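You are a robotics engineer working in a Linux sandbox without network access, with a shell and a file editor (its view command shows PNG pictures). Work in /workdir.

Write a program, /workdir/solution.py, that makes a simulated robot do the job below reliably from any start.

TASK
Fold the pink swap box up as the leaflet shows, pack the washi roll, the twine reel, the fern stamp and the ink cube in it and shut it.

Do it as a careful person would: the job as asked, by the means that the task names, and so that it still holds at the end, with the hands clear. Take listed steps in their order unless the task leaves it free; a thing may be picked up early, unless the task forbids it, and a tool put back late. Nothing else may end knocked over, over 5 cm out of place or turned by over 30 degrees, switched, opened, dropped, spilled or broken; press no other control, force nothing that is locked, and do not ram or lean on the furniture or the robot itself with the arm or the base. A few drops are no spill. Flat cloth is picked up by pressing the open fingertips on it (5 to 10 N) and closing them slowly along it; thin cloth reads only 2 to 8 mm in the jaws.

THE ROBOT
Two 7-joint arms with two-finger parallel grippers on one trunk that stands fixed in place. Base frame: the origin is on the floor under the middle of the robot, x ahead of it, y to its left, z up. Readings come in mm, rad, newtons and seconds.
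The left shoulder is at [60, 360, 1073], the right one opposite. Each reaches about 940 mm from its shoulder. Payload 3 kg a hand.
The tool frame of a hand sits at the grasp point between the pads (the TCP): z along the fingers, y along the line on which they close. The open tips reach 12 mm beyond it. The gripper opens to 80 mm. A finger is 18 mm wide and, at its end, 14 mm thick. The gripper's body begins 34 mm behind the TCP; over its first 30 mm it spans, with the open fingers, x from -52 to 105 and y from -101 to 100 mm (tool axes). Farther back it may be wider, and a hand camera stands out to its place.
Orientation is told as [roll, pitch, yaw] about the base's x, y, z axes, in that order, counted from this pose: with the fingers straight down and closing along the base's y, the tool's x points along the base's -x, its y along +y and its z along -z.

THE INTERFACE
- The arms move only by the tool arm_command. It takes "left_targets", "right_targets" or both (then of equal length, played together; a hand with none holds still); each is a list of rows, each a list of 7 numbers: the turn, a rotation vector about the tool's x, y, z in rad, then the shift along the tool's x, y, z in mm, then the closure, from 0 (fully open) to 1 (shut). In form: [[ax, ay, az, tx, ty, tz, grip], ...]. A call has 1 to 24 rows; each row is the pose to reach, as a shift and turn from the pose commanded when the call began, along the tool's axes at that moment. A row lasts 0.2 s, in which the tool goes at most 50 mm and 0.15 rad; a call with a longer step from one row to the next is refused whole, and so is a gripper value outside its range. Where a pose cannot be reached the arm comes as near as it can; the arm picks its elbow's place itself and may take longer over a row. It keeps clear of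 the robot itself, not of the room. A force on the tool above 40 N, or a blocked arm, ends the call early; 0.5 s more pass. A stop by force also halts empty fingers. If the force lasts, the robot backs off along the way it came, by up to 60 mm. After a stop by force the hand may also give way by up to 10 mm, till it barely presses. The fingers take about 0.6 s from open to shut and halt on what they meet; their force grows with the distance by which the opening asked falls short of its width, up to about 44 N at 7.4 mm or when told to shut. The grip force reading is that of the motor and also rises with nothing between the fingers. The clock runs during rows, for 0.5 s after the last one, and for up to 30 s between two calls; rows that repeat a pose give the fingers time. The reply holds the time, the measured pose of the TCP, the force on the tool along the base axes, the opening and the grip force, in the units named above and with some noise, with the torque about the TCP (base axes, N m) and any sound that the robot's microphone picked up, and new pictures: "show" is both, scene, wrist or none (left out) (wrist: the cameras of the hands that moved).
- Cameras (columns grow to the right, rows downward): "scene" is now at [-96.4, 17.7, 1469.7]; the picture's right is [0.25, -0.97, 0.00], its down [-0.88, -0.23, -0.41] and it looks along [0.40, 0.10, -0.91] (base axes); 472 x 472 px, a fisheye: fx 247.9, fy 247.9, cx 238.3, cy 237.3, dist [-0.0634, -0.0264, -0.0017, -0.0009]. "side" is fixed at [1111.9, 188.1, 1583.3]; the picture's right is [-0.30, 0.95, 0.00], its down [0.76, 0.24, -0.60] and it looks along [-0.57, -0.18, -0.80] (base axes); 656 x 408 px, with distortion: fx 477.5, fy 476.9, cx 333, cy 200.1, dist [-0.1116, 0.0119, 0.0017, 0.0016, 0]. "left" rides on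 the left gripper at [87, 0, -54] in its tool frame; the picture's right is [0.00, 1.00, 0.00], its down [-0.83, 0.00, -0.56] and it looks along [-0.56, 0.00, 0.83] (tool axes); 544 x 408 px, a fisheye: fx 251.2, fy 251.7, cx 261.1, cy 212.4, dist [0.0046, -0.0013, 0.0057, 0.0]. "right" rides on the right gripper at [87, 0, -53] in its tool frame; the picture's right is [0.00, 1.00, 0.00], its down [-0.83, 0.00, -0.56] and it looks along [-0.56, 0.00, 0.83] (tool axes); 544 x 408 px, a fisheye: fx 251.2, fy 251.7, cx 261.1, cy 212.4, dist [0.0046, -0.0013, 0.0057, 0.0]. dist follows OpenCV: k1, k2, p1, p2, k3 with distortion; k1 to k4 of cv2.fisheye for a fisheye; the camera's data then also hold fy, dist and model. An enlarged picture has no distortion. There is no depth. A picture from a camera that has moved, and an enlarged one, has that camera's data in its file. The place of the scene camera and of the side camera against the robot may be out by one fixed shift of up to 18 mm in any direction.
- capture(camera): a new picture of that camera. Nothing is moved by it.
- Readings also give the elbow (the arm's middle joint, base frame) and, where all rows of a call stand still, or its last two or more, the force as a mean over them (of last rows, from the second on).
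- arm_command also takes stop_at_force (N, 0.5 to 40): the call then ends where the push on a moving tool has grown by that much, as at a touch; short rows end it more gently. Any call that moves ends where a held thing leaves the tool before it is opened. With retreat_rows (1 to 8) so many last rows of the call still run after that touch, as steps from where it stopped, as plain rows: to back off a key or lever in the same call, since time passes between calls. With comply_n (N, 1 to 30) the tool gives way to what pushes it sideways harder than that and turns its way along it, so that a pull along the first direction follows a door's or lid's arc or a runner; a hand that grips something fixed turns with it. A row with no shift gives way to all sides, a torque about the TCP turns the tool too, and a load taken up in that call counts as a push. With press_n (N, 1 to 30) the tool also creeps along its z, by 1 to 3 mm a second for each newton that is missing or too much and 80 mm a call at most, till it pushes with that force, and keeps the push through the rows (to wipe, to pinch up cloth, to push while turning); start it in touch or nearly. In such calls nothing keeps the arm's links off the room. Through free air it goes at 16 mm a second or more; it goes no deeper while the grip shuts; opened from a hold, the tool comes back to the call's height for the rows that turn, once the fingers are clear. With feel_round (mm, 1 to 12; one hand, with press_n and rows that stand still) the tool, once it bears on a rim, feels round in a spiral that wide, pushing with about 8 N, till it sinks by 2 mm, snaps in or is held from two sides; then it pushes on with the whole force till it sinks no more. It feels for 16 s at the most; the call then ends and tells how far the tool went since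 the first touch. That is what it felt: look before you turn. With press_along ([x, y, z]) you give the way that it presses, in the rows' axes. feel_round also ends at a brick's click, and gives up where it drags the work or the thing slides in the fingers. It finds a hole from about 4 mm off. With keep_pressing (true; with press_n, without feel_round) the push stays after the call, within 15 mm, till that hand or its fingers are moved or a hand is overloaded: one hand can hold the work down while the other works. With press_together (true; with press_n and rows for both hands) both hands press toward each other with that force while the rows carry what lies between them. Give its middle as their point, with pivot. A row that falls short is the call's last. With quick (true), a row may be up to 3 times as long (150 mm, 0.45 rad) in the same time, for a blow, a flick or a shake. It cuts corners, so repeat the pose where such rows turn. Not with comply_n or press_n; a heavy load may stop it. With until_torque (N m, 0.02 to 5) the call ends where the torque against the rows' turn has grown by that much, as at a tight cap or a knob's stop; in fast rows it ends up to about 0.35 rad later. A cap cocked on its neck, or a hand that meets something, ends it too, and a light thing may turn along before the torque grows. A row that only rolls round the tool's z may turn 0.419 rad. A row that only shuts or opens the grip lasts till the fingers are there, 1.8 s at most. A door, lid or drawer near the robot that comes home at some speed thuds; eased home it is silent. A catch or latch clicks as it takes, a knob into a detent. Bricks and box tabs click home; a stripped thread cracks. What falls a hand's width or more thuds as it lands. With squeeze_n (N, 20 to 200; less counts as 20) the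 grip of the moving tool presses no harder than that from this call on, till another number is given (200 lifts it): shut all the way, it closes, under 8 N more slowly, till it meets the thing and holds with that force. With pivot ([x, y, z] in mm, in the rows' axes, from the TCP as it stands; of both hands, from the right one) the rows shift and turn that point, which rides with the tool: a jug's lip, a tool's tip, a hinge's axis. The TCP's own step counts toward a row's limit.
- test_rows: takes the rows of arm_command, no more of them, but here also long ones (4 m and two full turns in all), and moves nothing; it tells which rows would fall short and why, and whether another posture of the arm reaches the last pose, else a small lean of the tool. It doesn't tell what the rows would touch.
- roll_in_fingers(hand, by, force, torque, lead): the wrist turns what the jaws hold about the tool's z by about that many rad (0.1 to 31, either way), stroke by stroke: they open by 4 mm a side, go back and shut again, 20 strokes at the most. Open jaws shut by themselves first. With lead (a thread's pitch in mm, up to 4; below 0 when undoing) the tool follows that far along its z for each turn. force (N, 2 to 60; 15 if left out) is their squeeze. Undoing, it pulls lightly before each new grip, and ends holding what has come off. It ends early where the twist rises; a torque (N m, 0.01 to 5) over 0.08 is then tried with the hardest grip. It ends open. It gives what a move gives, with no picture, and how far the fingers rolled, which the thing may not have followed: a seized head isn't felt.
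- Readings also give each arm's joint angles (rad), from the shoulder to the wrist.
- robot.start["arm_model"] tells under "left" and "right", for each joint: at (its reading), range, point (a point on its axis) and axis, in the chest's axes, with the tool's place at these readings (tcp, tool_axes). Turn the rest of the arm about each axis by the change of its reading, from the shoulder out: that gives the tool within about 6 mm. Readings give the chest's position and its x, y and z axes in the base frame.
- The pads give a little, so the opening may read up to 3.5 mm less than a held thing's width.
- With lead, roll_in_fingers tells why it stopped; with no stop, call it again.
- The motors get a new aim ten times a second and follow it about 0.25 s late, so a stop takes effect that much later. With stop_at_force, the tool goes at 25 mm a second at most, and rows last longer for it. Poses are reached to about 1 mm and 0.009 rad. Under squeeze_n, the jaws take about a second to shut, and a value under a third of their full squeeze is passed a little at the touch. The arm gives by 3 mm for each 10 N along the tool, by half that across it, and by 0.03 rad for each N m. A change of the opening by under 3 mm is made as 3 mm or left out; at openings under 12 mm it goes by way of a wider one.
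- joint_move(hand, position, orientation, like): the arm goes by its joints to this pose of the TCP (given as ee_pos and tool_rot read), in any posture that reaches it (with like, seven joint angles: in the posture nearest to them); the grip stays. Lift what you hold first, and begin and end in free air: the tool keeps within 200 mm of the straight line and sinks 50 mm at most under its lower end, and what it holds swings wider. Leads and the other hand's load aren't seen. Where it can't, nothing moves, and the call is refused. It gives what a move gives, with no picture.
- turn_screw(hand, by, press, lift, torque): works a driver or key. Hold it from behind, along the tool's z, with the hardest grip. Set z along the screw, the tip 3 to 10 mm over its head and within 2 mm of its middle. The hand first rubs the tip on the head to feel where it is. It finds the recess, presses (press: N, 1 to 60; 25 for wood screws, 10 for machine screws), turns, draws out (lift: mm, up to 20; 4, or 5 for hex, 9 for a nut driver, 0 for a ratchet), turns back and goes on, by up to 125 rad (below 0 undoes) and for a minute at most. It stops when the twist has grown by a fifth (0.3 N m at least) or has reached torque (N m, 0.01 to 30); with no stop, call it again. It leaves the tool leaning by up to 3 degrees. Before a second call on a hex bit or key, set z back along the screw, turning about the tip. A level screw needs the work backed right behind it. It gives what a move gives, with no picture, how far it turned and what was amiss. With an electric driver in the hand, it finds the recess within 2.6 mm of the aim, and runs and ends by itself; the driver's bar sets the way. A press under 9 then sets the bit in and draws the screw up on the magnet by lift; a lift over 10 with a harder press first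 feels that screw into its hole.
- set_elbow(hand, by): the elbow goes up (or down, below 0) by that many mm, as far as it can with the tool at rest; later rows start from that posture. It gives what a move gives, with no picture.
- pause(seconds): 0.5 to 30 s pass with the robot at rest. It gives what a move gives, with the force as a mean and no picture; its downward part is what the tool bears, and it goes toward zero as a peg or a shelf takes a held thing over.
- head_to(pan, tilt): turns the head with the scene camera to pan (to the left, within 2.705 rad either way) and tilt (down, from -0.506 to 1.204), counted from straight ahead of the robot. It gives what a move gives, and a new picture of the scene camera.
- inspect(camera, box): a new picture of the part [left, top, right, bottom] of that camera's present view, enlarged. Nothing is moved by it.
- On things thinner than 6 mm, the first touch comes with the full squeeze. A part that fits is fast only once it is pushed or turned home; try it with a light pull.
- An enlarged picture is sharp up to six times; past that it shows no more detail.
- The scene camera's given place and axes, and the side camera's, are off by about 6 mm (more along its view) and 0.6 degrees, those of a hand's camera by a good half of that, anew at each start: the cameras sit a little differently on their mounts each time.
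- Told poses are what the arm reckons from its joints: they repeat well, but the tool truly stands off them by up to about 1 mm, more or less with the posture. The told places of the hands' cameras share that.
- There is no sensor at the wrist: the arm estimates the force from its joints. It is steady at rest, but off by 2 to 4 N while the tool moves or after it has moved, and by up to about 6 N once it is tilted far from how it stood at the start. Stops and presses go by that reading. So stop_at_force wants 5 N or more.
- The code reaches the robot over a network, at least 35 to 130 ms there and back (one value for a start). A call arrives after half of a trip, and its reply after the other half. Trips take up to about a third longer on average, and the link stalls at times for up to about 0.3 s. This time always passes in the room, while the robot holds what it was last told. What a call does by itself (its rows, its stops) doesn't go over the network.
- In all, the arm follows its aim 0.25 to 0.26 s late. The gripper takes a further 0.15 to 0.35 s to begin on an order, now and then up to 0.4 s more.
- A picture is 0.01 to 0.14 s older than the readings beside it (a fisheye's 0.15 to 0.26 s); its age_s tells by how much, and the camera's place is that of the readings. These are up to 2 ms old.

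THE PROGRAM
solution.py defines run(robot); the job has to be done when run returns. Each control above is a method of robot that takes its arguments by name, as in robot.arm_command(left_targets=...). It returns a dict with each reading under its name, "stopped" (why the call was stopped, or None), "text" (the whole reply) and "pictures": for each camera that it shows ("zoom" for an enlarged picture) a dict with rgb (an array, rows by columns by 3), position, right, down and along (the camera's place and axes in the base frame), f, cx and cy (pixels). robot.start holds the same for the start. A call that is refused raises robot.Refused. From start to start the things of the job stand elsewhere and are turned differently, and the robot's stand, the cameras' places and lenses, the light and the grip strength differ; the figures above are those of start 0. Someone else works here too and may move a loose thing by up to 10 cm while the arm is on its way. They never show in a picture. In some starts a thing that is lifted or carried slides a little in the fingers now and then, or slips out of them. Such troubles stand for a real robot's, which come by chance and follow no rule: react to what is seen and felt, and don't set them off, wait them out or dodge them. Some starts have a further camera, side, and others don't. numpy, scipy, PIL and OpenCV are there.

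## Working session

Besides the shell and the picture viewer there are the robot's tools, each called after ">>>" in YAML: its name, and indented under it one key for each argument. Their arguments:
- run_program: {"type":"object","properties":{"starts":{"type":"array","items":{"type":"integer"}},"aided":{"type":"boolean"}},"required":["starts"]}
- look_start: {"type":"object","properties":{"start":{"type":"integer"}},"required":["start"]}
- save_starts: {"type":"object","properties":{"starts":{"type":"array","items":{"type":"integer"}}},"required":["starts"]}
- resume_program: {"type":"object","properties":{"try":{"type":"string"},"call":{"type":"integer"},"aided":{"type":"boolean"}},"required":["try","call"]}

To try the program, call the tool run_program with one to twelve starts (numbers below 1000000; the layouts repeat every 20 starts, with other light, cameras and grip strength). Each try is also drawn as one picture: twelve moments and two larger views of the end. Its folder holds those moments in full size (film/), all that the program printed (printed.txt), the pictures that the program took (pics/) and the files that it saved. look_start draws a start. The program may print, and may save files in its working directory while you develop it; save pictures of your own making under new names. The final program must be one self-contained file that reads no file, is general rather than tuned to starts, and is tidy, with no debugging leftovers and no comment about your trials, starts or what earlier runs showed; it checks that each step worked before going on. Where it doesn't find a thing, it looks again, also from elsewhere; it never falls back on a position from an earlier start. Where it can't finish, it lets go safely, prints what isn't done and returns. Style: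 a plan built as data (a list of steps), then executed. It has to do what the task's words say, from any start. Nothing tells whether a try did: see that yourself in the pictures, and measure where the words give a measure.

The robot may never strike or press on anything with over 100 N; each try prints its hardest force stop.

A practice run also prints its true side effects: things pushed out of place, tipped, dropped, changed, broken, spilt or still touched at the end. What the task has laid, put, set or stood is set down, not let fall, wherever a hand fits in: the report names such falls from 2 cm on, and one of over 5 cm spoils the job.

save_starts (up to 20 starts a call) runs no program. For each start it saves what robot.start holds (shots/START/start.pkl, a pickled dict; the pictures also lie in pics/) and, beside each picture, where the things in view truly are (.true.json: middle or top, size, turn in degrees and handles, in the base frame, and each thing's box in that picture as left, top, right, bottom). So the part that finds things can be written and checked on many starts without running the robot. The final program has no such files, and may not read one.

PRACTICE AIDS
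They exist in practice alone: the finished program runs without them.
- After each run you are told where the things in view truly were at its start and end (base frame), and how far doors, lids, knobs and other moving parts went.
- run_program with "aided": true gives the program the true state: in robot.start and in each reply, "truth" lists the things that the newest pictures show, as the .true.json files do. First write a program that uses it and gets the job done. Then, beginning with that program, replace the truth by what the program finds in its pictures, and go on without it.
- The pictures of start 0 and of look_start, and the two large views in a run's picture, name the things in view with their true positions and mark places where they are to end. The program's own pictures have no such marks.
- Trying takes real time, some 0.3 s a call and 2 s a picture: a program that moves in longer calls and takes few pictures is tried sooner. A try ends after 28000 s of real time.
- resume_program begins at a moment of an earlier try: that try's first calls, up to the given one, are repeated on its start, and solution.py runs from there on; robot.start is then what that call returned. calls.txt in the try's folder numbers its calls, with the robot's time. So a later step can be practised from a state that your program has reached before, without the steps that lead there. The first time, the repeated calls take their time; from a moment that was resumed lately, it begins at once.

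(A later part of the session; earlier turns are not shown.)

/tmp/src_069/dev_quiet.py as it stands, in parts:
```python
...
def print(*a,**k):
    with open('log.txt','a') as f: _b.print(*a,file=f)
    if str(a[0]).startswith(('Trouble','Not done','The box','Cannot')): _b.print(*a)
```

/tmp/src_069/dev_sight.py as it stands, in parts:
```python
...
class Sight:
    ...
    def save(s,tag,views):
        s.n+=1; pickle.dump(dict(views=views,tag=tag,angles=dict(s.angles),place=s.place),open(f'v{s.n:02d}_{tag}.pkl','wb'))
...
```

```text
truly, parts that move: pink swap box right side turns from 90 (shut) to 0 (open) degrees: 0 at the start, 0 to 140.5 on the way, 89.3 at the end; journal cover turns from 0 (shut) to 192 (open) degrees: -0 at the start, -0 to -0 on the way, -0 at the end; pink swap box right front ear turns from 90 (shut) to 0 (open) degrees: -0 at the start, -12.8 to 149.8 on the way, 89.5 at the end; pink swap box front wall turns from 90 (shut) to 0 (open) degrees: -0 at the start, -0 to 90.7 on the way, 89.3 at the end; pink swap box right back ear turns from 90 (shut) to 0 (open) degrees: 0 at the start, -12.8 to 151.9 on the way, 90 at the end; pink swap box back wall turns from 90 (shut) to 0 (open) degrees: -0 at the start, -1.1 to 90.6 on the way, 90.6 at the end; pink swap box wall top turns from 90 (shut) to 0 (open) degrees: 0 at the start, 0 to 98.4 on the way, 90.2 at the end; pink swap box inner wall turns from 90 (shut) to 0 (open) degrees: 0 at the start, 0 to 107.5 on the way, 88.8 at the end
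The box is folded, packed and shut.

start 1012: the program ran to its end; ended at 1077 s after 660 calls; force stops 0; side effects: none; picture: runs/070_start1012/film.png
truly, at the start (base frame, mm): pink swap box middle [612.0, 49.0, 761.0], turned -1.0 degrees; washi roll middle [563.0, -224.0, 774.0], turned -5.0 degrees; pink swap box inside top [612.0, 51.0, 763.0], turned -1.0 degrees; twine reel middle [643.0, -230.0, 779.0], turned -5.0 degrees; fern stamp middle [557.0, -303.0, 775.0], turned -1.0 degrees; ink cube middle [637.0, -310.0, 774.0], turned -10.0 degrees; pink swap box back wall middle [614.0, 150.0, 761.0], turned to -0.0 degrees (shut 90.0, open 0.0); pink swap box left back ear middle [519.0, 151.0, 761.0], turned to 0.0 degrees (shut 90.0, open 0.0); pink swap box lid middle [617.0, 245.0, 761.0], turned to 0.0 degrees (shut 90.0, open 0.0); pink swap box left side middle [516.0, 51.0, 761.0], turned to 0.0 degrees (shut 90.0, open 0.0); pink swap box left lid wing middle [531.0, 250.0, 761.0], turned to 0.0 degrees (shut 90.0, open 0.0); pink swap box right back ear middle [710.0, 147.0, 761.0], turned to 0.0 degrees (shut 90.0, open 0.0); box leaflet middle [805.0, 209.0, 883.0], turned -89.0 degrees; pink swap box right side middle [708.0, 47.0, 761.0], turned to 0.0 degrees (shut 90.0, open 0.0); pink swap box right lid wing middle [703.0, 246.0, 761.0], turned to 0.0 degrees (shut 90.0, open 0.0); cream goods tray middle [600.0, -267.0, 766.0], turned -5.0 degrees
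truly, at the end (base frame, mm): pink swap box middle [534.0, 140.0, 761.0], turned -3.0 degrees; washi roll middle [507.0, 176.0, 773.0], turned 57.0 degrees; pink swap box inside top [534.0, 141.0, 763.0], turned -3.0 degrees; twine reel middle [565.0, 175.0, 778.0], turned -74.0 degrees; fern stamp middle [560.0, 112.0, 774.0], turned -3.0 degrees; ink cube middle [501.0, 118.0, 773.0], turned -94.0 degrees; pink swap box wall top middle [529.0, 64.0, 805.0], turned to 90.0 degrees (shut 90.0, open 0.0); pink swap box front wall middle [529.0, 60.0, 783.0], turned to 89.3 degrees (shut 90.0, open 0.0); pink swap box inner wall middle [530.0, 68.0, 783.0], turned to 89.1 degrees (shut 90.0, open 0.0); pink swap box right front ear middle [577.0, 61.0, 783.0], turned to 89.5 degrees (shut 90.0, open 0.0); pink swap box left front ear middle [482.0, 67.0, 783.0], turned to 89.5 degrees (shut 90.0, open 0.0); pink swap box lid flap middle [530.0, 75.0, 782.0], turned to 103.0 degrees (shut 90.0, open 0.0); pink swap box back wall middle [538.0, 218.0, 783.0], turned to 90.6 degrees (shut 90.0, open 0.0); pink swap box lid middle [534.0, 144.0, 802.0], turned to 91.7 degrees (shut 90.0, open 0.0); pink swap box right back ear middle [588.0, 212.0, 783.0], turned to 90.0 degrees (shut 90.0, open 0.0); pink swap box left back ear middle [488.0, 218.0, 783.0], turned to 90.0 degrees (shut 90.0, open 0.0)
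truly, parts that move: pink swap box back wall turns from 90 (shut) to 0 (open) degrees: -0 at the start, -1 to 90.6 on the way, 90.6 at the end; pink swap box left back ear turns from 90 (shut) to 0 (open) degrees: 0 at the start, -11.1 to 153.1 on the way, 90 at the end; pink swap box lid turns from 90 (shut) to 0 (open) degrees: 0 at the start, -0.4 to 91.7 on the way, 91.7 at the end; pink swap box left side turns from 90 (shut) to 0 (open) degrees: 0 at the start, 0 to 139.7 on the way, 89.3 at the end; pink swap box left lid wing turns from 90 (shut) to 0 (open) degrees: 0 at the start, 0 to 107.7 on the way, 87.4 at the end; pink swap box right back ear turns from 90 (shut) to 0 (open) degrees: 0 at the start, -16.5 to 150.8 on the way, 90 at the end; pink swap box right side turns from 90 (shut) to 0 (open) degrees: 0 at the start, 0 to 141.8 on the way, 89.3 at the end; pink swap box right lid wing turns from 90 (shut) to 0 (open) degrees: 0 at the start, 0 to 101.8 on the way, 87.4 at the end
The box is folded, packed and shut.

start 1013: the program ran to its end; ended at 1230 s after 709 calls; force stops 0; side effects: none; picture: runs/070_start1013/film.png
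truly, at the start (base frame, mm): pink swap box middle [495.0, 162.0, 761.0], turned 5.0 degrees; washi roll middle [521.0, -101.0, 774.0], turned -93.0 degrees; pink swap box inside top [495.0, 164.0, 763.0], turned 5.0 degrees; twine reel middle [517.0, -180.0, 779.0], turned -93.0 degrees; fern stamp middle [441.0, -96.0, 775.0], turned -89.0 degrees; ink cube middle [437.0, -176.0, 774.0], turned -98.0 degrees; box leaflet middle [715.0, 250.0, 883.0], turned -90.0 degrees; journal cover middle [732.0, -235.0, 799.0], turned to -0.0 degrees (shut 0.0, open 192.0); cream goods tray middle [479.0, -138.0, 766.0], turned -93.0 degrees; brown junk journal middle [738.0, -242.0, 779.0], turned -102.0 degrees; pink swap box right side middle [590.0, 171.0, 761.0], turned to 0.0 degrees (shut 90.0, open 0.0); pink swap box right back ear middle [581.0, 270.0, 761.0], turned to 0.0 degrees (shut 90.0, open 0.0); pink swap box right front ear middle [599.0, 68.0, 761.0], turned to -0.0 degrees (shut 90.0, open 0.0); pink swap box front wall middle [504.0, 62.0, 761.0], turned to -0.0 degrees (shut 90.0, open 0.0); pink swap box back wall middle [486.0, 263.0, 761.0], turned to -0.0 degrees (shut 90.0, open 0.0); pink swap box wall top middle [506.0, 37.0, 761.0], turned to 0.0 degrees (shut 90.0, open 0.0)
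truly, at the end (base frame, mm): pink swap box middle [485.0, 140.0, 761.0], turned -6.0 degrees; washi roll middle [460.0, 179.0, 773.0], turned -34.0 degrees; pink swap box inside top [486.0, 142.0, 763.0], turned -6.0 degrees; twine reel middle [519.0, 176.0, 778.0], turned -165.0 degrees; fern stamp middle [511.0, 112.0, 774.0], turned 174.0 degrees; ink cube middle [453.0, 119.0, 773.0], turned 174.0 degrees; pink swap box wall top middle [478.0, 64.0, 804.0], turned to 90.9 degrees (shut 90.0, open 0.0); pink swap box front wall middle [477.0, 61.0, 783.0], turned to 89.3 degrees (shut 90.0, open 0.0); pink swap box inner wall middle [478.0, 68.0, 783.0], turned to 88.2 degrees (shut 90.0, open 0.0); pink swap box left front ear middle [431.0, 69.0, 783.0], turned to 89.5 degrees (shut 90.0, open 0.0); pink swap box right front ear middle [525.0, 60.0, 783.0], turned to 89.5 degrees (shut 90.0, open 0.0); pink swap box lid flap middle [479.0, 74.0, 782.0], turned to 96.2 degrees (shut 90.0, open 0.0); cream goods tray middle [478.0, -138.0, 766.0], turned -93.0 degrees; pink swap box back wall middle [493.0, 219.0, 783.0], turned to 90.6 degrees (shut 90.0, open 0.0); pink swap box lid middle [486.0, 145.0, 802.0], turned to 91.7 degrees (shut 90.0, open 0.0); pink swap box left back ear middle [443.0, 220.0, 783.0], turned to 90.0 degrees (shut 90.0, open 0.0)
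truly, parts that move: journal cover turns from 0 (shut) to 192 (open) degrees: -0 at the start, -0 to -0 on the way, -0 at the end; pink swap box right side turns from 90 (shut) to 0 (open) degrees: 0 at the start, 0 to 141.9 on the way, 89.3 at the end; pink swap box right back ear turns from 90 (shut) to 0 (open) degrees: 0 at the start, -16.6 to 152.5 on the way, 90 at the end; pink swap box right front ear turns from 90 (shut) to 0 (open) degrees: -0 at the start, -16.6 to 148.4 on the way, 89.5 at the end; pink swap box front wall turns from 90 (shut) to 0 (open) degrees: -0 at the start, -0 to 90.7 on the way, 89.3 at the end; pink swap box back wall turns from 90 (shut) to 0 (open) degrees: -0 at the start, -1.1 to 90.6 on the way, 90.6 at the end; pink swap box wall top turns from 90 (shut) to 0 (open) degrees: 0 at the start, 0 to 97.9 on the way, 90.9 at the end; pink swap box inner wall turns from 90 (shut) to 0 (open) degrees: 0 at the start, 0 to 106.4 on the way, 88.2 at the end
The box is folded, packed and shut.

start 1014: the program ran to its end; ended at 1061 s after 620 calls; force stops 0; side effects: none; picture: runs/070_start1014/film.png
truly, at the start (base frame, mm): pink swap box middle [599.0, 263.0, 761.0], turned -5.0 degrees; washi roll middle [631.0, -8.0, 774.0], turned -92.0 degrees; pink swap box inside top [599.0, 265.0, 763.0], turned -5.0 degrees; twine reel middle [628.0, -88.0, 779.0], turned -92.0 degrees; fern stamp middle [551.0, -5.0, 775.0], turned -88.0 degrees; ink cube middle [548.0, -85.0, 774.0], turned -97.0 degrees; cream goods tray middle [589.0, -46.0, 766.0], turned -92.0 degrees; pink swap box left back ear middle [513.0, 371.0, 761.0], turned to 0.0 degrees (shut 90.0, open 0.0); pink swap box left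 side middle [504.0, 272.0, 761.0], turned to 0.0 degrees (shut 90.0, open 0.0); pink swap box back wall middle [608.0, 364.0, 761.0], turned to -0.0 degrees (shut 90.0, open 0.0); pink swap box left lid wing middle [531.0, 469.0, 761.0], turned to 0.0 degrees (shut 90.0, open 0.0); pink swap box lid middle [616.0, 459.0, 761.0], turned to 0.0 degrees (shut 90.0, open 0.0); pink swap box left front ear middle [495.0, 169.0, 761.0], turned to -0.0 degrees (shut 90.0, open 0.0); pink swap box right back ear middle [703.0, 354.0, 761.0], turned to 0.0 degrees (shut 90.0, open 0.0); pink swap box front wall middle [590.0, 163.0, 761.0], turned to -0.0 degrees (shut 90.0, open 0.0); pink swap box right side middle [694.0, 255.0, 761.0], turned to 0.0 degrees (shut 90.0, open 0.0)
truly, at the end (base frame, mm): pink swap box middle [538.0, 203.0, 761.0], turned -4.0 degrees; washi roll middle [511.0, 241.0, 773.0], turned -31.0 degrees; pink swap box inside top [538.0, 205.0, 763.0], turned -4.0 degrees; twine reel middle [570.0, 239.0, 778.0], turned -161.0 degrees; fern stamp middle [565.0, 174.0, 774.0], turned -4.0 degrees; ink cube middle [505.0, 181.0, 773.0], turned 176.0 degrees; pink swap box wall top middle [533.0, 127.0, 804.0], turned to 92.9 degrees (shut 90.0, open 0.0); pink swap box front wall middle [533.0, 124.0, 783.0], turned to 89.3 degrees (shut 90.0, open 0.0); pink swap box inner wall middle [533.0, 131.0, 783.0], turned to 86.1 degrees (shut 90.0, open 0.0); pink swap box right front ear middle [580.0, 124.0, 783.0], turned to 89.5 degrees (shut 90.0, open 0.0); pink swap box left front ear middle [486.0, 130.0, 783.0], turned to 89.5 degrees (shut 90.0, open 0.0); pink swap box lid flap middle [534.0, 139.0, 781.0], turned to 102.2 degrees (shut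 90.0, open 0.0); cream goods tray middle [590.0, -46.0, 766.0], turned -93.0 degrees; pink swap box back wall middle [543.0, 282.0, 783.0], turned to 90.6 degrees (shut 90.0, open 0.0); pink swap box lid middle [538.0, 208.0, 801.0], turned to 92.3 degrees (shut 90.0, open 0.0); pink swap box left back ear middle [493.0, 282.0, 783.0], turned to 90.1 degrees (shut 90.0, open 0.0)
truly, parts that move: pink swap box left back ear turns from 90 (shut) to 0 (open) degrees: 0 at the start, -14.2 to 154.1 on the way, 90.1 at the end; pink swap box left side turns from 90 (shut) to 0 (open) degrees: 0 at the start, 0 to 141.2 on the way, 89.5 at the end; pink swap box back wall turns from 90 (shut) to 0 (open) degrees: -0 at the start, -1.1 to 90.6 on the way, 90.6 at the end; pink swap box left lid wing turns from 90 (shut) to 0 (open) degrees: 0 at the start, 0 to 107 on the way, 87.4 at the end; pink swap box lid turns from 90 (shut) to 0 (open) degrees: 0 at the start, -0.3 to 92.3 on the way, 92.3 at the end; pink swap box left front ear turns from 90 (shut) to 0 (open) degrees: -0 at the start, -14.2 to 149.5 on the way, 89.5 at the end; pink swap box right back ear turns from 90 (shut) to 0 (open) degrees: 0 at the start, -13.3 to 153 on the way, 90.1 at the end; pink swap box front wall turns from 90 (shut) to 0 (open) degrees: -0 at the start, -0 to 90.7 on the way, 89.3 at the end
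The box is folded, packed and shut.

start 1015: the program ran to its end; ended at 1032 s after 614 calls; force stops 0; side effects: none; picture: runs/070_start1015/film.png
truly, at the start (base frame, mm): pink swap box middle [629.0, 235.0, 761.0], turned 2.0 degrees; washi roll middle [680.0, -1.0, 774.0], turned -92.0 degrees; pink swap box inside top [629.0, 237.0, 763.0], turned 2.0 degrees; twine reel middle [677.0, -81.0, 779.0], turned -92.0 degrees; fern stamp middle [600.0, 2.0, 775.0], turned -88.0 degrees; ink cube middle [597.0, -78.0, 774.0], turned -97.0 degrees; pink swap box left back ear middle [530.0, 332.0, 761.0], turned to 0.0 degrees (shut 90.0, open 0.0); pink swap box left side middle [533.0, 232.0, 761.0], turned to 0.0 degrees (shut 90.0, open 0.0); pink swap box back wall middle [625.0, 336.0, 761.0], turned to -0.0 degrees (shut 90.0, open 0.0); pink swap box left lid wing middle [535.0, 431.0, 761.0], turned to 0.0 degrees (shut 90.0, open 0.0); pink swap box lid middle [621.0, 431.0, 761.0], turned to 0.0 degrees (shut 90.0, open 0.0); pink swap box left front ear middle [537.0, 129.0, 761.0], turned to -0.0 degrees (shut 90.0, open 0.0); pink swap box front wall middle [633.0, 134.0, 761.0], turned to -0.0 degrees (shut 90.0, open 0.0); pink swap box right back ear middle [720.0, 339.0, 761.0], turned to 0.0 degrees (shut 90.0, open 0.0); pink swap box right side middle [724.0, 239.0, 761.0], turned to 0.0 degrees (shut 90.0, open 0.0); pink swap box wall top middle [633.0, 110.0, 761.0], turned to 0.0 degrees (shut 90.0, open 0.0)
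truly, at the end (base frame, mm): pink swap box middle [586.0, 208.0, 761.0], turned -3.0 degrees; washi roll middle [559.0, 245.0, 773.0], turned -30.0 degrees; pink swap box inside top [586.0, 209.0, 763.0], turned -3.0 degrees; twine reel middle [618.0, 243.0, 778.0], turned -160.0 degrees; fern stamp middle [614.0, 179.0, 774.0], turned -3.0 degrees; ink cube middle [556.0, 185.0, 773.0], turned 177.0 degrees; pink swap box wall top middle [582.0, 132.0, 804.0], turned to 91.1 degrees (shut 90.0, open 0.0); pink swap box front wall middle [582.0, 128.0, 783.0], turned to 89.3 degrees (shut 90.0, open 0.0); pink swap box inner wall middle [582.0, 136.0, 783.0], turned to 88.0 degrees (shut 90.0, open 0.0); pink swap box right front ear middle [629.0, 129.0, 783.0], turned to 89.5 degrees (shut 90.0, open 0.0); pink swap box left front ear middle [535.0, 134.0, 783.0], turned to 89.5 degrees (shut 90.0, open 0.0); pink swap box lid flap middle [583.0, 143.0, 783.0], turned to 102.5 degrees (shut 90.0, open 0.0); cream goods tray middle [640.0, -40.0, 766.0], turned -92.0 degrees; pink swap box lid middle [587.0, 212.0, 802.0], turned to 91.4 degrees (shut 90.0, open 0.0); pink swap box back wall middle [591.0, 286.0, 783.0], turned to 90.6 degrees (shut 90.0, open 0.0); pink swap box left back ear middle [541.0, 286.0, 783.0], turned to 90.0 degrees (shut 90.0, open 0.0)
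truly, parts that move: pink swap box left back ear turns from 90 (shut) to 0 (open) degrees: 0 at the start, -10.5 to 151.7 on the way, 90 at the end; pink swap box left side turns from 90 (shut) to 0 (open) degrees: 0 at the start, 0 to 139.4 on the way, 89.3 at the end; pink swap box back wall turns from 90 (shut) to 0 (open) degrees: -0 at the start, -1.1 to 90.6 on the way, 90.6 at the end; pink swap box left lid wing turns from 90 (shut) to 0 (open) degrees: 0 at the start, 0 to 105.2 on the way, 87.4 at the end; pink swap box lid turns from 90 (shut) to 0 (open) degrees: 0 at the start, -0.3 to 91.4 on the way, 91.4 at the end; pink swap box left front ear turns from 90 (shut) to 0 (open) degrees: -0 at the start, -10.5 to 150.4 on the way, 89.5 at the end; pink swap box front wall turns from 90 (shut) to 0 (open) degrees: -0 at the start, -0 to 90.8 on the way, 89.3 at the end; pink swap box right back ear turns from 90 (shut) to 0 (open) degrees: 0 at the start, -11.7 to 150.8 on the way, 90 at the end
The box is folded, packed and shut.

start 1016: the program ran to its end; ended at 1052 s after 616 calls; force stops 0; side effects: none; picture: runs/070_start1016/film.png
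truly, at the start (base frame, mm): pink swap box middle [589.0, 172.0, 761.0], turned 13.0 degrees; washi roll middle [621.0, -97.0, 774.0], turned -87.0 degrees; pink swap box inside top [588.0, 174.0, 763.0], turned 13.0 degrees; twine reel middle [625.0, -177.0, 779.0], turned -87.0 degrees; fern stamp middle [541.0, -100.0, 775.0], turned -83.0 degrees; ink cube middle [545.0, -180.0, 774.0], turned -92.0 degrees; cream goods tray middle [583.0, -138.0, 766.0], turned -87.0 degrees; pink swap box left back ear middle [473.0, 248.0, 761.0], turned to 0.0 degrees (shut 90.0, open 0.0); pink swap box left side middle [495.0, 150.0, 761.0], turned to 0.0 degrees (shut 90.0, open 0.0); pink swap box back wall middle [565.0, 270.0, 761.0], turned to -0.0 degrees (shut 90.0, open 0.0); pink swap box left lid wing middle [459.0, 346.0, 761.0], turned to 0.0 degrees (shut 90.0, open 0.0); pink swap box lid middle [543.0, 363.0, 761.0], turned to 0.0 degrees (shut 90.0, open 0.0); pink swap box right back ear middle [658.0, 292.0, 761.0], turned to 0.0 degrees (shut 90.0, open 0.0); pink swap box left front ear middle [519.0, 50.0, 761.0], turned to -0.0 degrees (shut 90.0, open 0.0); pink swap box right side middle [682.0, 195.0, 761.0], turned to 0.0 degrees (shut 90.0, open 0.0); pink swap box front wall middle [612.0, 74.0, 761.0], turned to -0.0 degrees (shut 90.0, open 0.0)
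truly, at the end (base frame, mm): pink swap box middle [538.0, 140.0, 761.0], turned -5.0 degrees; washi roll middle [512.0, 178.0, 773.0], turned -28.0 degrees; pink swap box inside top [538.0, 141.0, 763.0], turned -5.0 degrees; twine reel middle [571.0, 174.0, 778.0], turned -157.0 degrees; fern stamp middle [563.0, 112.0, 774.0], turned -4.0 degrees; ink cube middle [507.0, 118.0, 773.0], turned 175.0 degrees; pink swap box wall top middle [532.0, 64.0, 805.0], turned to 90.1 degrees (shut 90.0, open 0.0); pink swap box front wall middle [531.0, 60.0, 783.0], turned to 89.3 degrees (shut 90.0, open 0.0); pink swap box inner wall middle [532.0, 68.0, 783.0], turned to 89.0 degrees (shut 90.0, open 0.0); pink swap box right front ear middle [579.0, 60.0, 783.0], turned to 89.5 degrees (shut 90.0, open 0.0); pink swap box lid flap middle [532.0, 73.0, 782.0], turned to 96.1 degrees (shut 90.0, open 0.0); pink swap box left front ear middle [485.0, 68.0, 783.0], turned to 89.5 degrees (shut 90.0, open 0.0); cream goods tray middle [583.0, -138.0, 766.0], turned -87.0 degrees; pink swap box back wall middle [544.0, 218.0, 783.0], turned to 90.6 degrees (shut 90.0, open 0.0); pink swap box lid middle [538.0, 144.0, 802.0], turned to 91.6 degrees (shut 90.0, open 0.0); pink swap box right back ear middle [593.0, 211.0, 783.0], turned to 90.0 degrees (shut 90.0, open 0.0)
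truly, parts that move: pink swap box left back ear turns from 90 (shut) to 0 (open) degrees: 0 at the start, -12.9 to 152.3 on the way, 90 at the end; pink swap box left side turns from 90 (shut) to 0 (open) degrees: 0 at the start, 0 to 140.5 on the way, 89.3 at the end; pink swap box back wall turns from 90 (shut) to 0 (open) degrees: -0 at the start, -1.1 to 90.6 on the way, 90.6 at the end; pink swap box left lid wing turns from 90 (shut) to 0 (open) degrees: 0 at the start, -0.3 to 111.2 on the way, 87.4 at the end; pink swap box lid turns from 90 (shut) to 0 (open) degrees: 0 at the start, -0.4 to 91.6 on the way, 91.6 at the end; pink swap box right back ear turns from 90 (shut) to 0 (open) degrees: 0 at the start, -11.1 to 152.5 on the way, 90 at the end; pink swap box left front ear turns from 90 (shut) to 0 (open) degrees: -0 at the start, -12.9 to 149.8 on the way, 89.5 at the end; pink swap box right side turns from 90 (shut) to 0 (open) degrees: 0 at the start, 0 to 139.7 on the way, 89.3 at the end
The box is folded, packed and shut.

start 1017: the program ran to its end; ended at 1088 s after 664 calls; force stops 0; side effects: none; picture: runs/070_start1017/film.png
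truly, at the start (base frame, mm): pink swap box middle [586.0, 39.0, 761.0], turned 13.0 degrees; washi roll middle [596.0, -244.0, 774.0], turned -97.0 degrees; pink swap box inside top [586.0, 41.0, 763.0], turned 13.0 degrees; twine reel middle [587.0, -323.0, 779.0], turned -97.0 degrees; fern stamp middle [517.0, -235.0, 775.0], turned -93.0 degrees; ink cube middle [508.0, -314.0, 774.0], turned -102.0 degrees; pink swap box left back ear middle [471.0, 116.0, 761.0], turned to 0.0 degrees (shut 90.0, open 0.0); cream goods tray middle [552.0, -279.0, 766.0], turned -97.0 degrees; pink swap box left side middle [493.0, 19.0, 761.0], turned to 0.0 degrees (shut 90.0, open 0.0); pink swap box back wall middle [564.0, 138.0, 761.0], turned to -0.0 degrees (shut 90.0, open 0.0); pink swap box left lid wing middle [459.0, 215.0, 761.0], turned to 0.0 degrees (shut 90.0, open 0.0); pink swap box left front ear middle [515.0, -82.0, 761.0], turned to -0.0 degrees (shut 90.0, open 0.0); pink swap box lid middle [543.0, 231.0, 761.0], turned to 0.0 degrees (shut 90.0, open 0.0); pink swap box front wall middle [608.0, -59.0, 761.0], turned to -0.0 degrees (shut 90.0, open 0.0); pink swap box right back ear middle [657.0, 158.0, 761.0], turned to 0.0 degrees (shut 90.0, open 0.0); pink swap box right side middle [679.0, 60.0, 761.0], turned to 0.0 degrees (shut 90.0, open 0.0)
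truly, at the end (base frame, mm): pink swap box middle [537.0, 138.0, 761.0], turned -5.0 degrees; washi roll middle [512.0, 177.0, 773.0], turned -37.0 degrees; pink swap box inside top [537.0, 140.0, 763.0], turned -5.0 degrees; twine reel middle [569.0, 174.0, 778.0], turned -167.0 degrees; fern stamp middle [563.0, 112.0, 774.0], turned 176.0 degrees; ink cube middle [506.0, 117.0, 773.0], turned 175.0 degrees; pink swap box wall top middle [531.0, 63.0, 805.0], turned to 89.7 degrees (shut 90.0, open 0.0); pink swap box front wall middle [531.0, 59.0, 783.0], turned to 89.3 degrees (shut 90.0, open 0.0); pink swap box inner wall middle [532.0, 67.0, 783.0], turned to 89.3 degrees (shut 90.0, open 0.0); pink swap box right front ear middle [578.0, 59.0, 783.0], turned to 89.5 degrees (shut 90.0, open 0.0); pink swap box left front ear middle [484.0, 67.0, 783.0], turned to 89.5 degrees (shut 90.0, open 0.0); pink swap box lid flap middle [532.0, 72.0, 782.0], turned to 95.1 degrees (shut 90.0, open 0.0); pink swap box lid middle [538.0, 143.0, 802.0], turned to 91.7 degrees (shut 90.0, open 0.0); pink swap box back wall middle [543.0, 217.0, 783.0], turned to 90.6 degrees (shut 90.0, open 0.0); pink swap box left back ear middle [494.0, 218.0, 783.0], turned to 90.0 degrees (shut 90.0, open 0.0); pink swap box right back ear middle [593.0, 210.0, 783.0], turned to 90.0 degrees (shut 90.0, open 0.0)
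truly, parts that move: pink swap box left back ear turns from 90 (shut) to 0 (open) degrees: 0 at the start, -11 to 152.7 on the way, 90 at the end; pink swap box left side turns from 90 (shut) to 0 (open) degrees: 0 at the start, 0 to 139.6 on the way, 89.3 at the end; pink swap box back wall turns from 90 (shut) to 0 (open) degrees: -0 at the start, -1.1 to 90.6 on the way, 90.6 at the end; pink swap box left lid wing turns from 90 (shut) to 0 (open) degrees: 0 at the start, 0 to 107.2 on the way, 87.4 at the end; pink swap box left front ear turns from 90 (shut) to 0 (open) degrees: -0 at the start, -11 to 150.4 on the way, 89.5 at the end; pink swap box lid turns from 90 (shut) to 0 (open) degrees: 0 at the start, -0.4 to 91.7 on the way, 91.7 at the end; pink swap box front wall turns from 90 (shut) to 0 (open) degrees: -0 at the start, -0 to 91.1 on the way, 89.3 at the end; pink swap box right back ear turns from 90 (shut) to 0 (open) degrees: 0 at the start, -12.7 to 152.9 on the way, 90 at the end
The box is folded, packed and shut.

start 1018: the program ran to its end; ended at 1051 s after 616 calls; force stops 0; side effects: none; picture: runs/070_start1018/film.png
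truly, at the start (base frame, mm): pink swap box middle [632.0, 141.0, 761.0], turned 10.0 degrees; washi roll middle [665.0, -103.0, 774.0], turned -90.0 degrees; pink swap box inside top [632.0, 143.0, 763.0], turned 10.0 degrees; twine reel middle [665.0, -183.0, 779.0], turned -90.0 degrees; fern stamp middle [585.0, -103.0, 775.0], turned -86.0 degrees; ink cube middle [585.0, -183.0, 774.0], turned -95.0 degrees; pink swap box left back ear middle [521.0, 223.0, 761.0], turned to 0.0 degrees (shut 90.0, open 0.0); pink swap box left lid wing middle [514.0, 323.0, 761.0], turned to 0.0 degrees (shut 90.0, open 0.0); pink swap box back wall middle [615.0, 240.0, 761.0], turned to -0.0 degrees (shut 90.0, open 0.0); pink swap box left side middle [538.0, 125.0, 761.0], turned to 0.0 degrees (shut 90.0, open 0.0); pink swap box lid middle [599.0, 334.0, 761.0], turned to 0.0 degrees (shut 90.0, open 0.0); cream goods tray middle [625.0, -143.0, 766.0], turned -90.0 degrees; pink swap box lid flap middle [583.0, 424.0, 761.0], turned to 0.0 degrees (shut 90.0, open 0.0); pink swap box right back ear middle [709.0, 256.0, 761.0], turned to 0.0 degrees (shut 90.0, open 0.0); pink swap box right lid wing middle [683.0, 352.0, 761.0], turned to 0.0 degrees (shut 90.0, open 0.0); pink swap box left front ear middle [556.0, 23.0, 761.0], turned to -0.0 degrees (shut 90.0, open 0.0)
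truly, at the end (base frame, mm): pink swap box middle [587.0, 139.0, 761.0], turned -5.0 degrees; washi roll middle [561.0, 178.0, 773.0], turned -75.0 degrees; pink swap box inside top [587.0, 141.0, 763.0], turned -5.0 degrees; twine reel middle [618.0, 176.0, 778.0], turned -160.0 degrees; fern stamp middle [615.0, 112.0, 774.0], turned -4.0 degrees; ink cube middle [553.0, 119.0, 773.0], turned 175.0 degrees; pink swap box wall top middle [581.0, 64.0, 805.0], turned to 90.2 degrees (shut 90.0, open 0.0); pink swap box front wall middle [580.0, 60.0, 783.0], turned to 89.3 degrees (shut 90.0, open 0.0); pink swap box inner wall middle [581.0, 67.0, 783.0], turned to 88.9 degrees (shut 90.0, open 0.0); pink swap box left front ear middle [534.0, 67.0, 783.0], turned to 89.5 degrees (shut 90.0, open 0.0); pink swap box lid flap middle [581.0, 73.0, 782.0], turned to 96.3 degrees (shut 90.0, open 0.0); pink swap box right front ear middle [628.0, 60.0, 783.0], turned to 89.5 degrees (shut 90.0, open 0.0); cream goods tray middle [625.0, -143.0, 766.0], turned -90.0 degrees; pink swap box lid middle [587.0, 144.0, 802.0], turned to 91.6 degrees (shut 90.0, open 0.0); pink swap box back wall middle [593.0, 218.0, 783.0], turned to 90.6 degrees (shut 90.0, open 0.0); pink swap box right back ear middle [642.0, 211.0, 783.0], turned to 90.0 degrees (shut 90.0, open 0.0)
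truly, parts that move: pink swap box left back ear turns from 90 (shut) to 0 (open) degrees: 0 at the start, -12.7 to 151.8 on the way, 90 at the end; pink swap box left lid wing turns from 90 (shut) to 0 (open) degrees: 0 at the start, 0 to 108.2 on the way, 87.4 at the end; pink swap box back wall turns from 90 (shut) to 0 (open) degrees: -0 at the start, -1 to 90.6 on the way, 90.6 at the end; pink swap box left side turns from 90 (shut) to 0 (open) degrees: 0 at the start, 0 to 140.4 on the way, 89.3 at the end; pink swap box lid turns from 90 (shut) to 0 (open) degrees: 0 at the start, -0.4 to 91.6 on the way, 91.6 at the end; pink swap box lid flap turns from 90 (shut) to 0 (open) degrees: 0 at the start, -0.5 to 160.8 on the way, 96.3 at the end; pink swap box right back ear turns from 90 (shut) to 0 (open) degrees: 0 at the start, -12.5 to 153 on the way, 90 at the end; pink swap box right lid wing turns from 90 (shut) to 0 (open) degrees: 0 at the start, 0 to 103.4 on the way, 87.4 at the end
The box is folded, packed and shut.

start 1019: the program ran to its end; ended at 1027 s after 604 calls; force stops 0; side effects: none; picture: runs/070_start1019/film.png
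truly, at the start (base frame, mm): pink swap box middle [630.0, 188.0, 761.0], turned 8.0 degrees; washi roll middle [675.0, -100.0, 774.0], turned -90.0 degrees; pink swap box inside top [630.0, 190.0, 763.0], turned 8.0 degrees; twine reel middle [675.0, -180.0, 779.0], turned -90.0 degrees; fern stamp middle [595.0, -100.0, 775.0], turned -86.0 degrees; ink cube middle [595.0, -180.0, 774.0], turned -95.0 degrees; pink swap box back wall middle [616.0, 288.0, 761.0], turned to -0.0 degrees (shut 90.0, open 0.0); pink swap box lid middle [602.0, 382.0, 761.0], turned to 0.0 degrees (shut 90.0, open 0.0); cream goods tray middle [635.0, -140.0, 766.0], turned -90.0 degrees; pink swap box left back ear middle [522.0, 273.0, 761.0], turned to 0.0 degrees (shut 90.0, open 0.0); pink swap box left lid wing middle [517.0, 373.0, 761.0], turned to 0.0 degrees (shut 90.0, open 0.0); pink swap box right back ear middle [710.0, 301.0, 761.0], turned to 0.0 degrees (shut 90.0, open 0.0); pink swap box right lid wing middle [687.0, 397.0, 761.0], turned to 0.0 degrees (shut 90.0, open 0.0); box leaflet middle [865.0, 250.0, 883.0], turned -90.0 degrees; pink swap box lid flap middle [589.0, 472.0, 761.0], turned to 0.0 degrees (shut 90.0, open 0.0); pink swap box left side middle [536.0, 174.0, 761.0], turned to 0.0 degrees (shut 90.0, open 0.0)
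truly, at the end (base frame, mm): pink swap box middle [586.0, 139.0, 761.0], turned -4.0 degrees; washi roll middle [559.0, 177.0, 773.0], turned -30.0 degrees; pink swap box inside top [586.0, 140.0, 763.0], turned -4.0 degrees; twine reel middle [619.0, 174.0, 778.0], turned -159.0 degrees; fern stamp middle [611.0, 110.0, 774.0], turned -3.0 degrees; ink cube middle [552.0, 118.0, 773.0], turned 175.0 degrees; pink swap box wall top middle [580.0, 63.0, 804.0], turned to 90.8 degrees (shut 90.0, open 0.0); pink swap box front wall middle [580.0, 60.0, 783.0], turned to 89.3 degrees (shut 90.0, open 0.0); pink swap box inner wall middle [581.0, 67.0, 783.0], turned to 88.3 degrees (shut 90.0, open 0.0); pink swap box right front ear middle [627.0, 60.0, 783.0], turned to 89.5 degrees (shut 90.0, open 0.0); pink swap box left front ear middle [533.0, 66.0, 783.0], turned to 89.5 degrees (shut 90.0, open 0.0); pink swap box lid flap middle [581.0, 74.0, 781.0], turned to 102.8 degrees (shut 90.0, open 0.0); cream goods tray middle [635.0, -140.0, 766.0], turned -90.0 degrees; pink swap box lid middle [586.0, 143.0, 801.0], turned to 92.3 degrees (shut 90.0, open 0.0); pink swap box back wall middle [592.0, 217.0, 783.0], turned to 90.6 degrees (shut 90.0, open 0.0); pink swap box right back ear middle [641.0, 211.0, 783.0], turned to 90.0 degrees (shut 90.0, open 0.0)
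truly, parts that move: pink swap box back wall turns from 90 (shut) to 0 (open) degrees: -0 at the start, -1.2 to 90.6 on the way, 90.6 at the end; pink swap box lid turns from 90 (shut) to 0 (open) degrees: 0 at the start, -0.4 to 92.3 on the way, 92.3 at the end; pink swap box left back ear turns from 90 (shut) to 0 (open) degrees: 0 at the start, -11.4 to 151.9 on the way, 90 at the end; pink swap box left lid wing turns from 90 (shut) to 0 (open) degrees: 0 at the start, 0 to 108.3 on the way, 87.4 at the end; pink swap box right back ear turns from 90 (shut) to 0 (open) degrees: 0 at the start, -13.3 to 151.6 on the way, 90 at the end; pink swap box right lid wing turns from 90 (shut) to 0 (open) degrees: 0 at the start, 0 to 101 on the way, 87.4 at the end; pink swap box lid flap turns from 90 (shut) to 0 (open) degrees: 0 at the start, -0.4 to 171.4 on the way, 102.8 at the end; pink swap box left side turns from 90 (shut) to 0 (open) degrees: 0 at the start, 0 to 139.9 on the way, 89.4 at the end
The box is folded, packed and shut.
```

```bash
cd /workdir; cp solution.py /tmp/solution_070.py; rm -rf /tmp/src_070; cp -r src /tmp/src_070; ls runs/070_start1007/film; python3 -c "
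from PIL import Image
print(Image.open('runs/070_start1007/film.png').size)"; grep -n -i "stop\|force" runs/070_start1007/calls.txt | head; cat src/2_arms.py
```

```text
00_0s.png
01_35s.png
02_74s.png
03_132s.png
04_183s.png
05_265s.png
06_368s.png
07_514s.png
08_672s.png
09_830s.png
10_968s.png
11_1121s.png
(1280, 1000)
# ---------------------------------------------------------------------------------------------- arms

FINGERS_DOWN = np.diag([-1.0, 1.0, -1.0])
TIP = (0, 0, 12)                            # the end of the fingers, in tool axes
WRIST = 207.0                               # from the grasp point back to the wrist's joint
FINGER_WIDTH, FINGER_THICKNESS, FULL_OPENING = 18.0, 13.3, 80.0
SHOULDER = {'left': vec(60, 360), 'right': vec(60, -360)}
SHOULDER_HEIGHT, ARM_LENGTH, WRIST_OFFSET = 1073.0, 695.0, 88.0
MIDDLE_YAW = {'left': -45.0, 'right': 45.0}     # of the wrist's range, seen from the shoulder


def attitude(yaw, to_x=0.0, to_y=0.0):
    """Fingers down and turned by yaw, with the wrist leaning toward x and y by so many degrees."""
    return turn(-to_y, to_x, 0) @ turn(z=yaw) @ FINGERS_DOWN


class Pose(NamedTuple):
    """A place of the tool in the base frame, and the jaws' opening (None keeps it)."""
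    position: np.ndarray
    axes: np.ndarray
    width: Optional[float] = None

    def raised(self, by):
        return self._replace(position=self.position + by * UP)

    def shifted(self, x, y):
        return self._replace(position=self.position + (x, y, 0))

    def turned(self, rotation, about):
        return Pose(about + rotation @ (self.position - about), rotation @ self.axes, self.width)

    @property
    def tip(self):
        return self.position + self.axes @ TIP


def reaches(hand, pose):
    """Whether the wrist of a hand that points down stays well within the arm's length."""
    wrist = pose.position - WRIST * pose.axes[:, 2]
    return np.hypot(np.linalg.norm(wrist[:2] - SHOULDER[hand]) - WRIST_OFFSET, wrist[2] - SHOULDER_HEIGHT) < ARM_LENGTH


class Arms:
    """Plays paths of base-frame poses on the robot and keeps its latest readings."""

    def __init__(self, robot):
        self.robot = robot
        self.reply = robot.start
        self.aim = {hand: self.measured(hand)._replace(width=self.opening(hand)) for hand in HANDS}
        self.carrying = False
        self.clicks = 0

    def measured(self, hand):
        axes = Rotation.from_euler('xyz', self.reply[f'{hand}_tool_rot']).as_matrix() @ FINGERS_DOWN
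        return Pose(vec(*self.reply[f'{hand}_ee_pos']), axes)

    def opening(self, hand):
        return min(max(self.reply[f'{hand}_width'], 0.0), FULL_OPENING)

    def force(self, hand):
        return vec(*self.reply[f'{hand}_contact_force'])

    def settle(self, hand):
        """Counts the next rows from where the hand really is."""
        self.aim[hand] = self.measured(hand)._replace(width=self.aim[hand].width)

    def elbow(self, hand):
        return vec(*self.reply[f'{hand}_elbow'])

    def pause(self, seconds):
        self.reply = self.robot.pause(seconds=seconds)

    @staticmethod
    def _numbers(hand, pose):
        """A pose as position, yaw, leans and opening, with the yaw inside the wrist's range."""
        back = -pose.axes[:, 2]
        lean = back[:2] * np.degrees(np.arccos(min(back[2], 1.0))) / max(np.hypot(*back[:2]), 1e-9)
        level = turn(lean[1], -lean[0], 0) @ pose.axes @ FINGERS_DOWN
        reach = pose.position[:2] - SHOULDER[hand]
        middle = MIDDLE_YAW[hand] + np.degrees(np.arctan2(reach[1], reach[0]))
        yaw = wrap(np.degrees(np.arctan2(level[1, 0], level[0, 0])), middle)
        return vec(*pose.position, yaw, *lean, pose.width)

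    def _rows(self, paths, step, swing):
        """Cuts the paths into rows of equal count, none longer than step and swing."""
        rows = {hand: [] for hand in paths}
        start = dict(self.aim)
        for poses in zip(*paths.values()):
            legs = {}
            for hand, pose in zip(paths, poses):
                pose = pose if pose.width is not None else pose._replace(width=start[hand].width)
                legs[hand] = self._numbers(hand, start[hand]), self._numbers(hand, pose)
                start[hand] = pose
            count = max(max(np.linalg.norm((b - a)[:3]) / step, np.linalg.norm((b - a)[3:6]) / swing)
                        for a, b in legs.values())
            for hand, (a, b) in legs.items():
                for n in np.linspace(a, b, max(1, int(np.ceil(count - 1e-6))) + 1)[1:]:
                    rows[hand].append(Pose(n[:3], attitude(*n[3:6]), n[6]))
        return rows

    def _target(self, hand, pose):
        now = self.aim[hand]
        rotation = Rotation.from_matrix(now.axes.T @ pose.axes).as_rotvec()
        closure = np.clip(1 - pose.width / FULL_OPENING, 0, 1)
        return [float(v) for v in (*rotation, *now.axes.T @ (pose.position - now.position), closure)]

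    def move(self, paths, step=45.0, swing=6.8, dwell=0, **options):
        """Plays a list of poses for each hand. Returns False where the touch asked for ended it."""
        rows = self._rows(paths, step, swing)
        rows = {hand: poses + poses[-1:] * dwell for hand, poses in rows.items()}
        while any(rows.values()):
            batch = {hand: poses[:24] for hand, poses in rows.items()}
            targets = {f'{hand}_targets': [self._target(hand, p) for p in batch[hand]] for hand in batch}
            try:
                self.reply = self.robot.arm_command(**targets, **options)
            except self.robot.Refused as refusal:
                raise Trouble(f'a move was refused: {refusal}') from refusal
            text, stopped = self.reply['text'], self.reply['stopped'] or ''
            self.clicks += sum(sounds.count('click') for sounds in re.findall(r'heard:.*', text))
            row = re.search(r'row (\d+)', stopped)
            played = int(row.group(1)) if row else 24
            short = 'out of reach' in text
            for hand, poses in batch.items():
                self.aim[hand] = goal = poses[:played][-1]
                if stopped or short or 'press_n' in options:
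                    self.settle(hand)
                if short and np.linalg.norm(self.aim[hand].position - goal.position) > 6:
                    raise Trouble('a pose is out of reach')
            if 'as much as' in stopped:
                return False
            if stopped and (self.carrying or 'left the tool' not in stopped):
                raise Trouble(stopped)
            rows = {hand: poses[played:] for hand, poses in rows.items()}
            if stopped:
                rows = self._rows(rows, step, swing)
        return True

    def go(self, hand, *poses, **options):
        return self.move({hand: poses}, **options)

    def jaws(self, hand, width, **options):
        self.go(hand, self.aim[hand]._replace(width=width), dwell=3, **options)

    def bear(self, hand, newtons, keep=True):
        """Pushes straight down with a force; with keep the push stays while the other hand works."""
        way = [float(v) for v in -UP @ self.aim[hand].axes]
        self.go(hand, self.aim[hand], dwell=6, press_n=newtons, press_along=way, keep_pressing=keep)

    def rise(self, hand, height):
        """Goes straight up until the fingertips are at that height, if they are lower."""
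        if height > self.aim[hand].tip[2] + 1:
            self.go(hand, self.aim[hand].raised(height - self.aim[hand].tip[2]), step=30, dwell=1)
            self.settle(hand)

    def swing_elbow(self, hand, to=0.0, slack=0.12):
        """Turns the upper arm to an angle in rad, outward from over the arm, and rights a wrist that has flipped."""
        heading, lift, swing, elbow, roll, bend, spin = self.reply[f'{hand}_joint angles']
        flipped = abs(roll) > 2.0
        if abs(swing - to) < slack and not flipped:
            return
        wrist = (0, 0.7, spin + roll) if flipped else (roll, bend, spin)
        like = [float(v) for v in (heading + swing - to, lift * np.cos(swing), to, elbow, *wrist)]
        position = self.measured(hand).position + 60 * UP * flipped
        try:
            self.reply = self.robot.joint_move(hand=hand, position=position.tolist(), like=like,
                                               orientation=list(self.reply[f'{hand}_tool_rot']))
        except self.robot.Refused:
            return
        self.settle(hand)

    def fly(self, hand, pose, height, **options):
        """Goes to a pose by way of free air: up to the height, across, and straight down."""
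        self.rise(hand, height)
        above = pose.raised(max(0.0, height - pose.tip[2]))
        self.go(hand, above, dwell=1)
        self.swing_elbow(hand, slack=1.1)
        if above.position[2] > pose.position[2] + 1:
            self.go(hand, pose, dwell=1, **options)
        self.settle(hand)
```

View /workdir/runs/070_start1007/film.png

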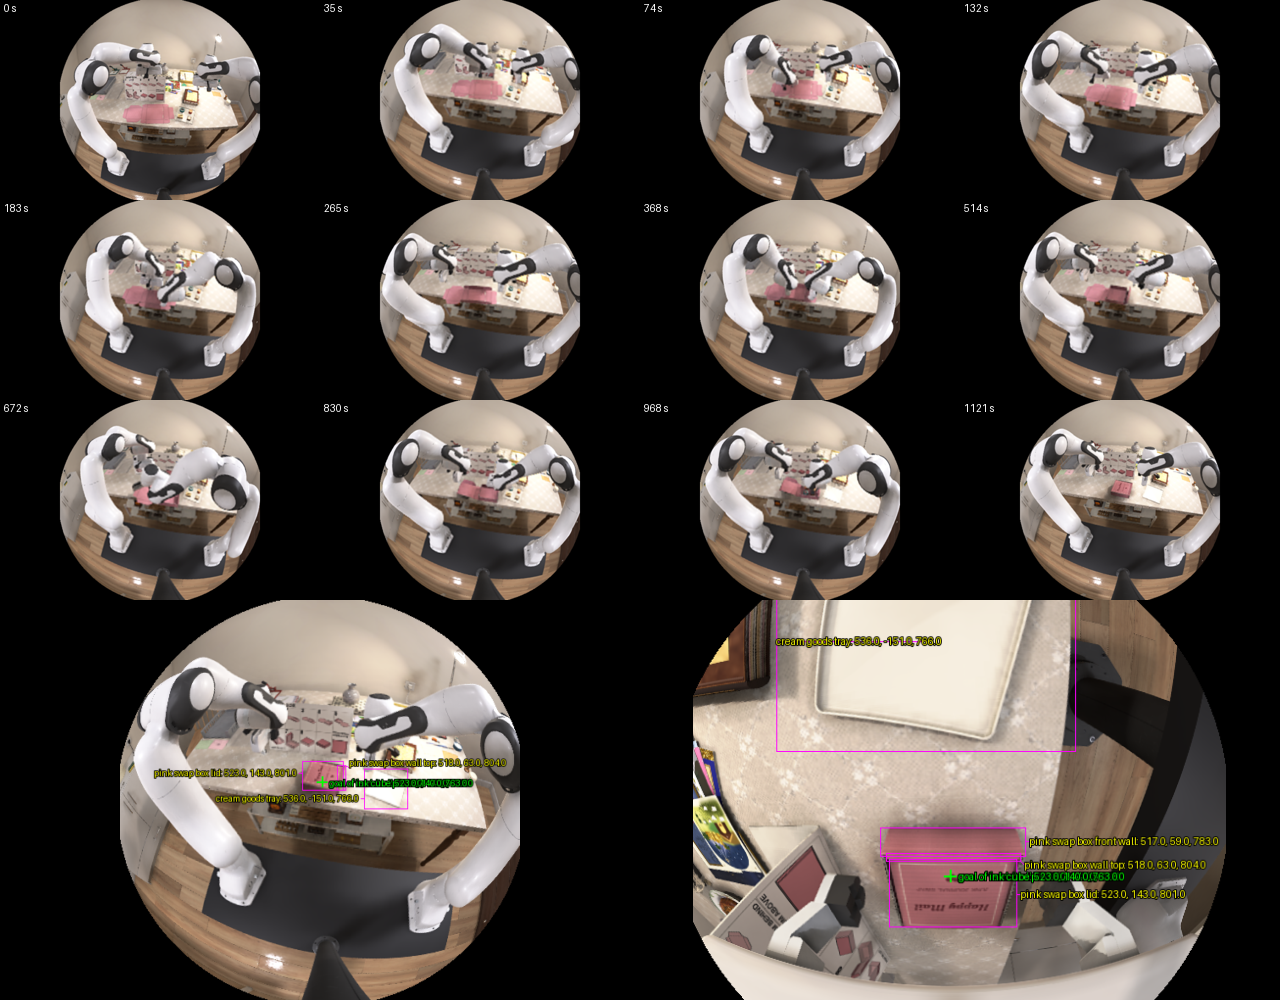

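```bash
cd /workdir; python3 -c "
from PIL import Image
o=Image.new('RGB',(5*320,2*300))
for k,s in enumerate(range(1010,1020)):
    i=Image.open(f'runs/070_start{s}/film.png').crop((720,620,1200,1000)).resize((320,253))
    o.paste(i,((k%5)*320,(k//5)*300))
o.save('my/ends070.png')"; awk '$2>385 && $2<500' runs/070_start1007/calls.txt | awk '{printf "%s:%s:%s  ",$1,$2,substr($4,1,4)} END{print ""}'
```

```text
216:390.8:paus  217:392.1:arm_  218:393.3:arm_  219:394.8:arm_  220:396.6:arm_  221:398.3:arm_  222:399.3:arm_  223:400.9:arm_  224:401.0:capt  225:401.0:capt  226:401.1:insp  227:405.5:arm_  228:406.7:arm_  229:406.7:insp  230:408.1:arm_  231:409.8:arm_  232:411.8:arm_  233:413.8:arm_  234:414.8:arm_  235:416.7:arm_  236:417.9:arm_  237:419.1:arm_  238:420.7:arm_  239:421.6:arm_  240:423.4:arm_  241:424.6:arm_  242:426.4:arm_  243:428.1:arm_  244:429.9:arm_  245:430.9:arm_  246:432.5:arm_  247:432.5:capt  248:432.6:capt  249:432.7:insp  250:437.9:arm_  251:439.3:arm_  252:439.4:insp  253:440.8:arm_  254:442.3:arm_  255:444.3:arm_  256:445.5:arm_  257:446.8:arm_  258:448.2:arm_  259:449.9:arm_  260:451.9:arm_  261:454.1:arm_  262:455.9:arm_  263:457.6:arm_  264:461.2:arm_  265:462.2:arm_  266:463.4:arm_  267:464.3:join  268:464.4:capt  269:464.5:capt  270:464.6:insp  271:466.4:join  272:468.0:arm_  273:469.4:arm_  274:471.1:arm_  275:472.3:arm_  276:472.4:insp  277:474.2:arm_  278:475.8:arm_  279:477.7:arm_  280:478.9:arm_  281:479.9:arm_  282:485.6:arm_  283:488.6:arm_  284:494.2:paus  285:497.1:arm_  286:498.9:arm_  
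```

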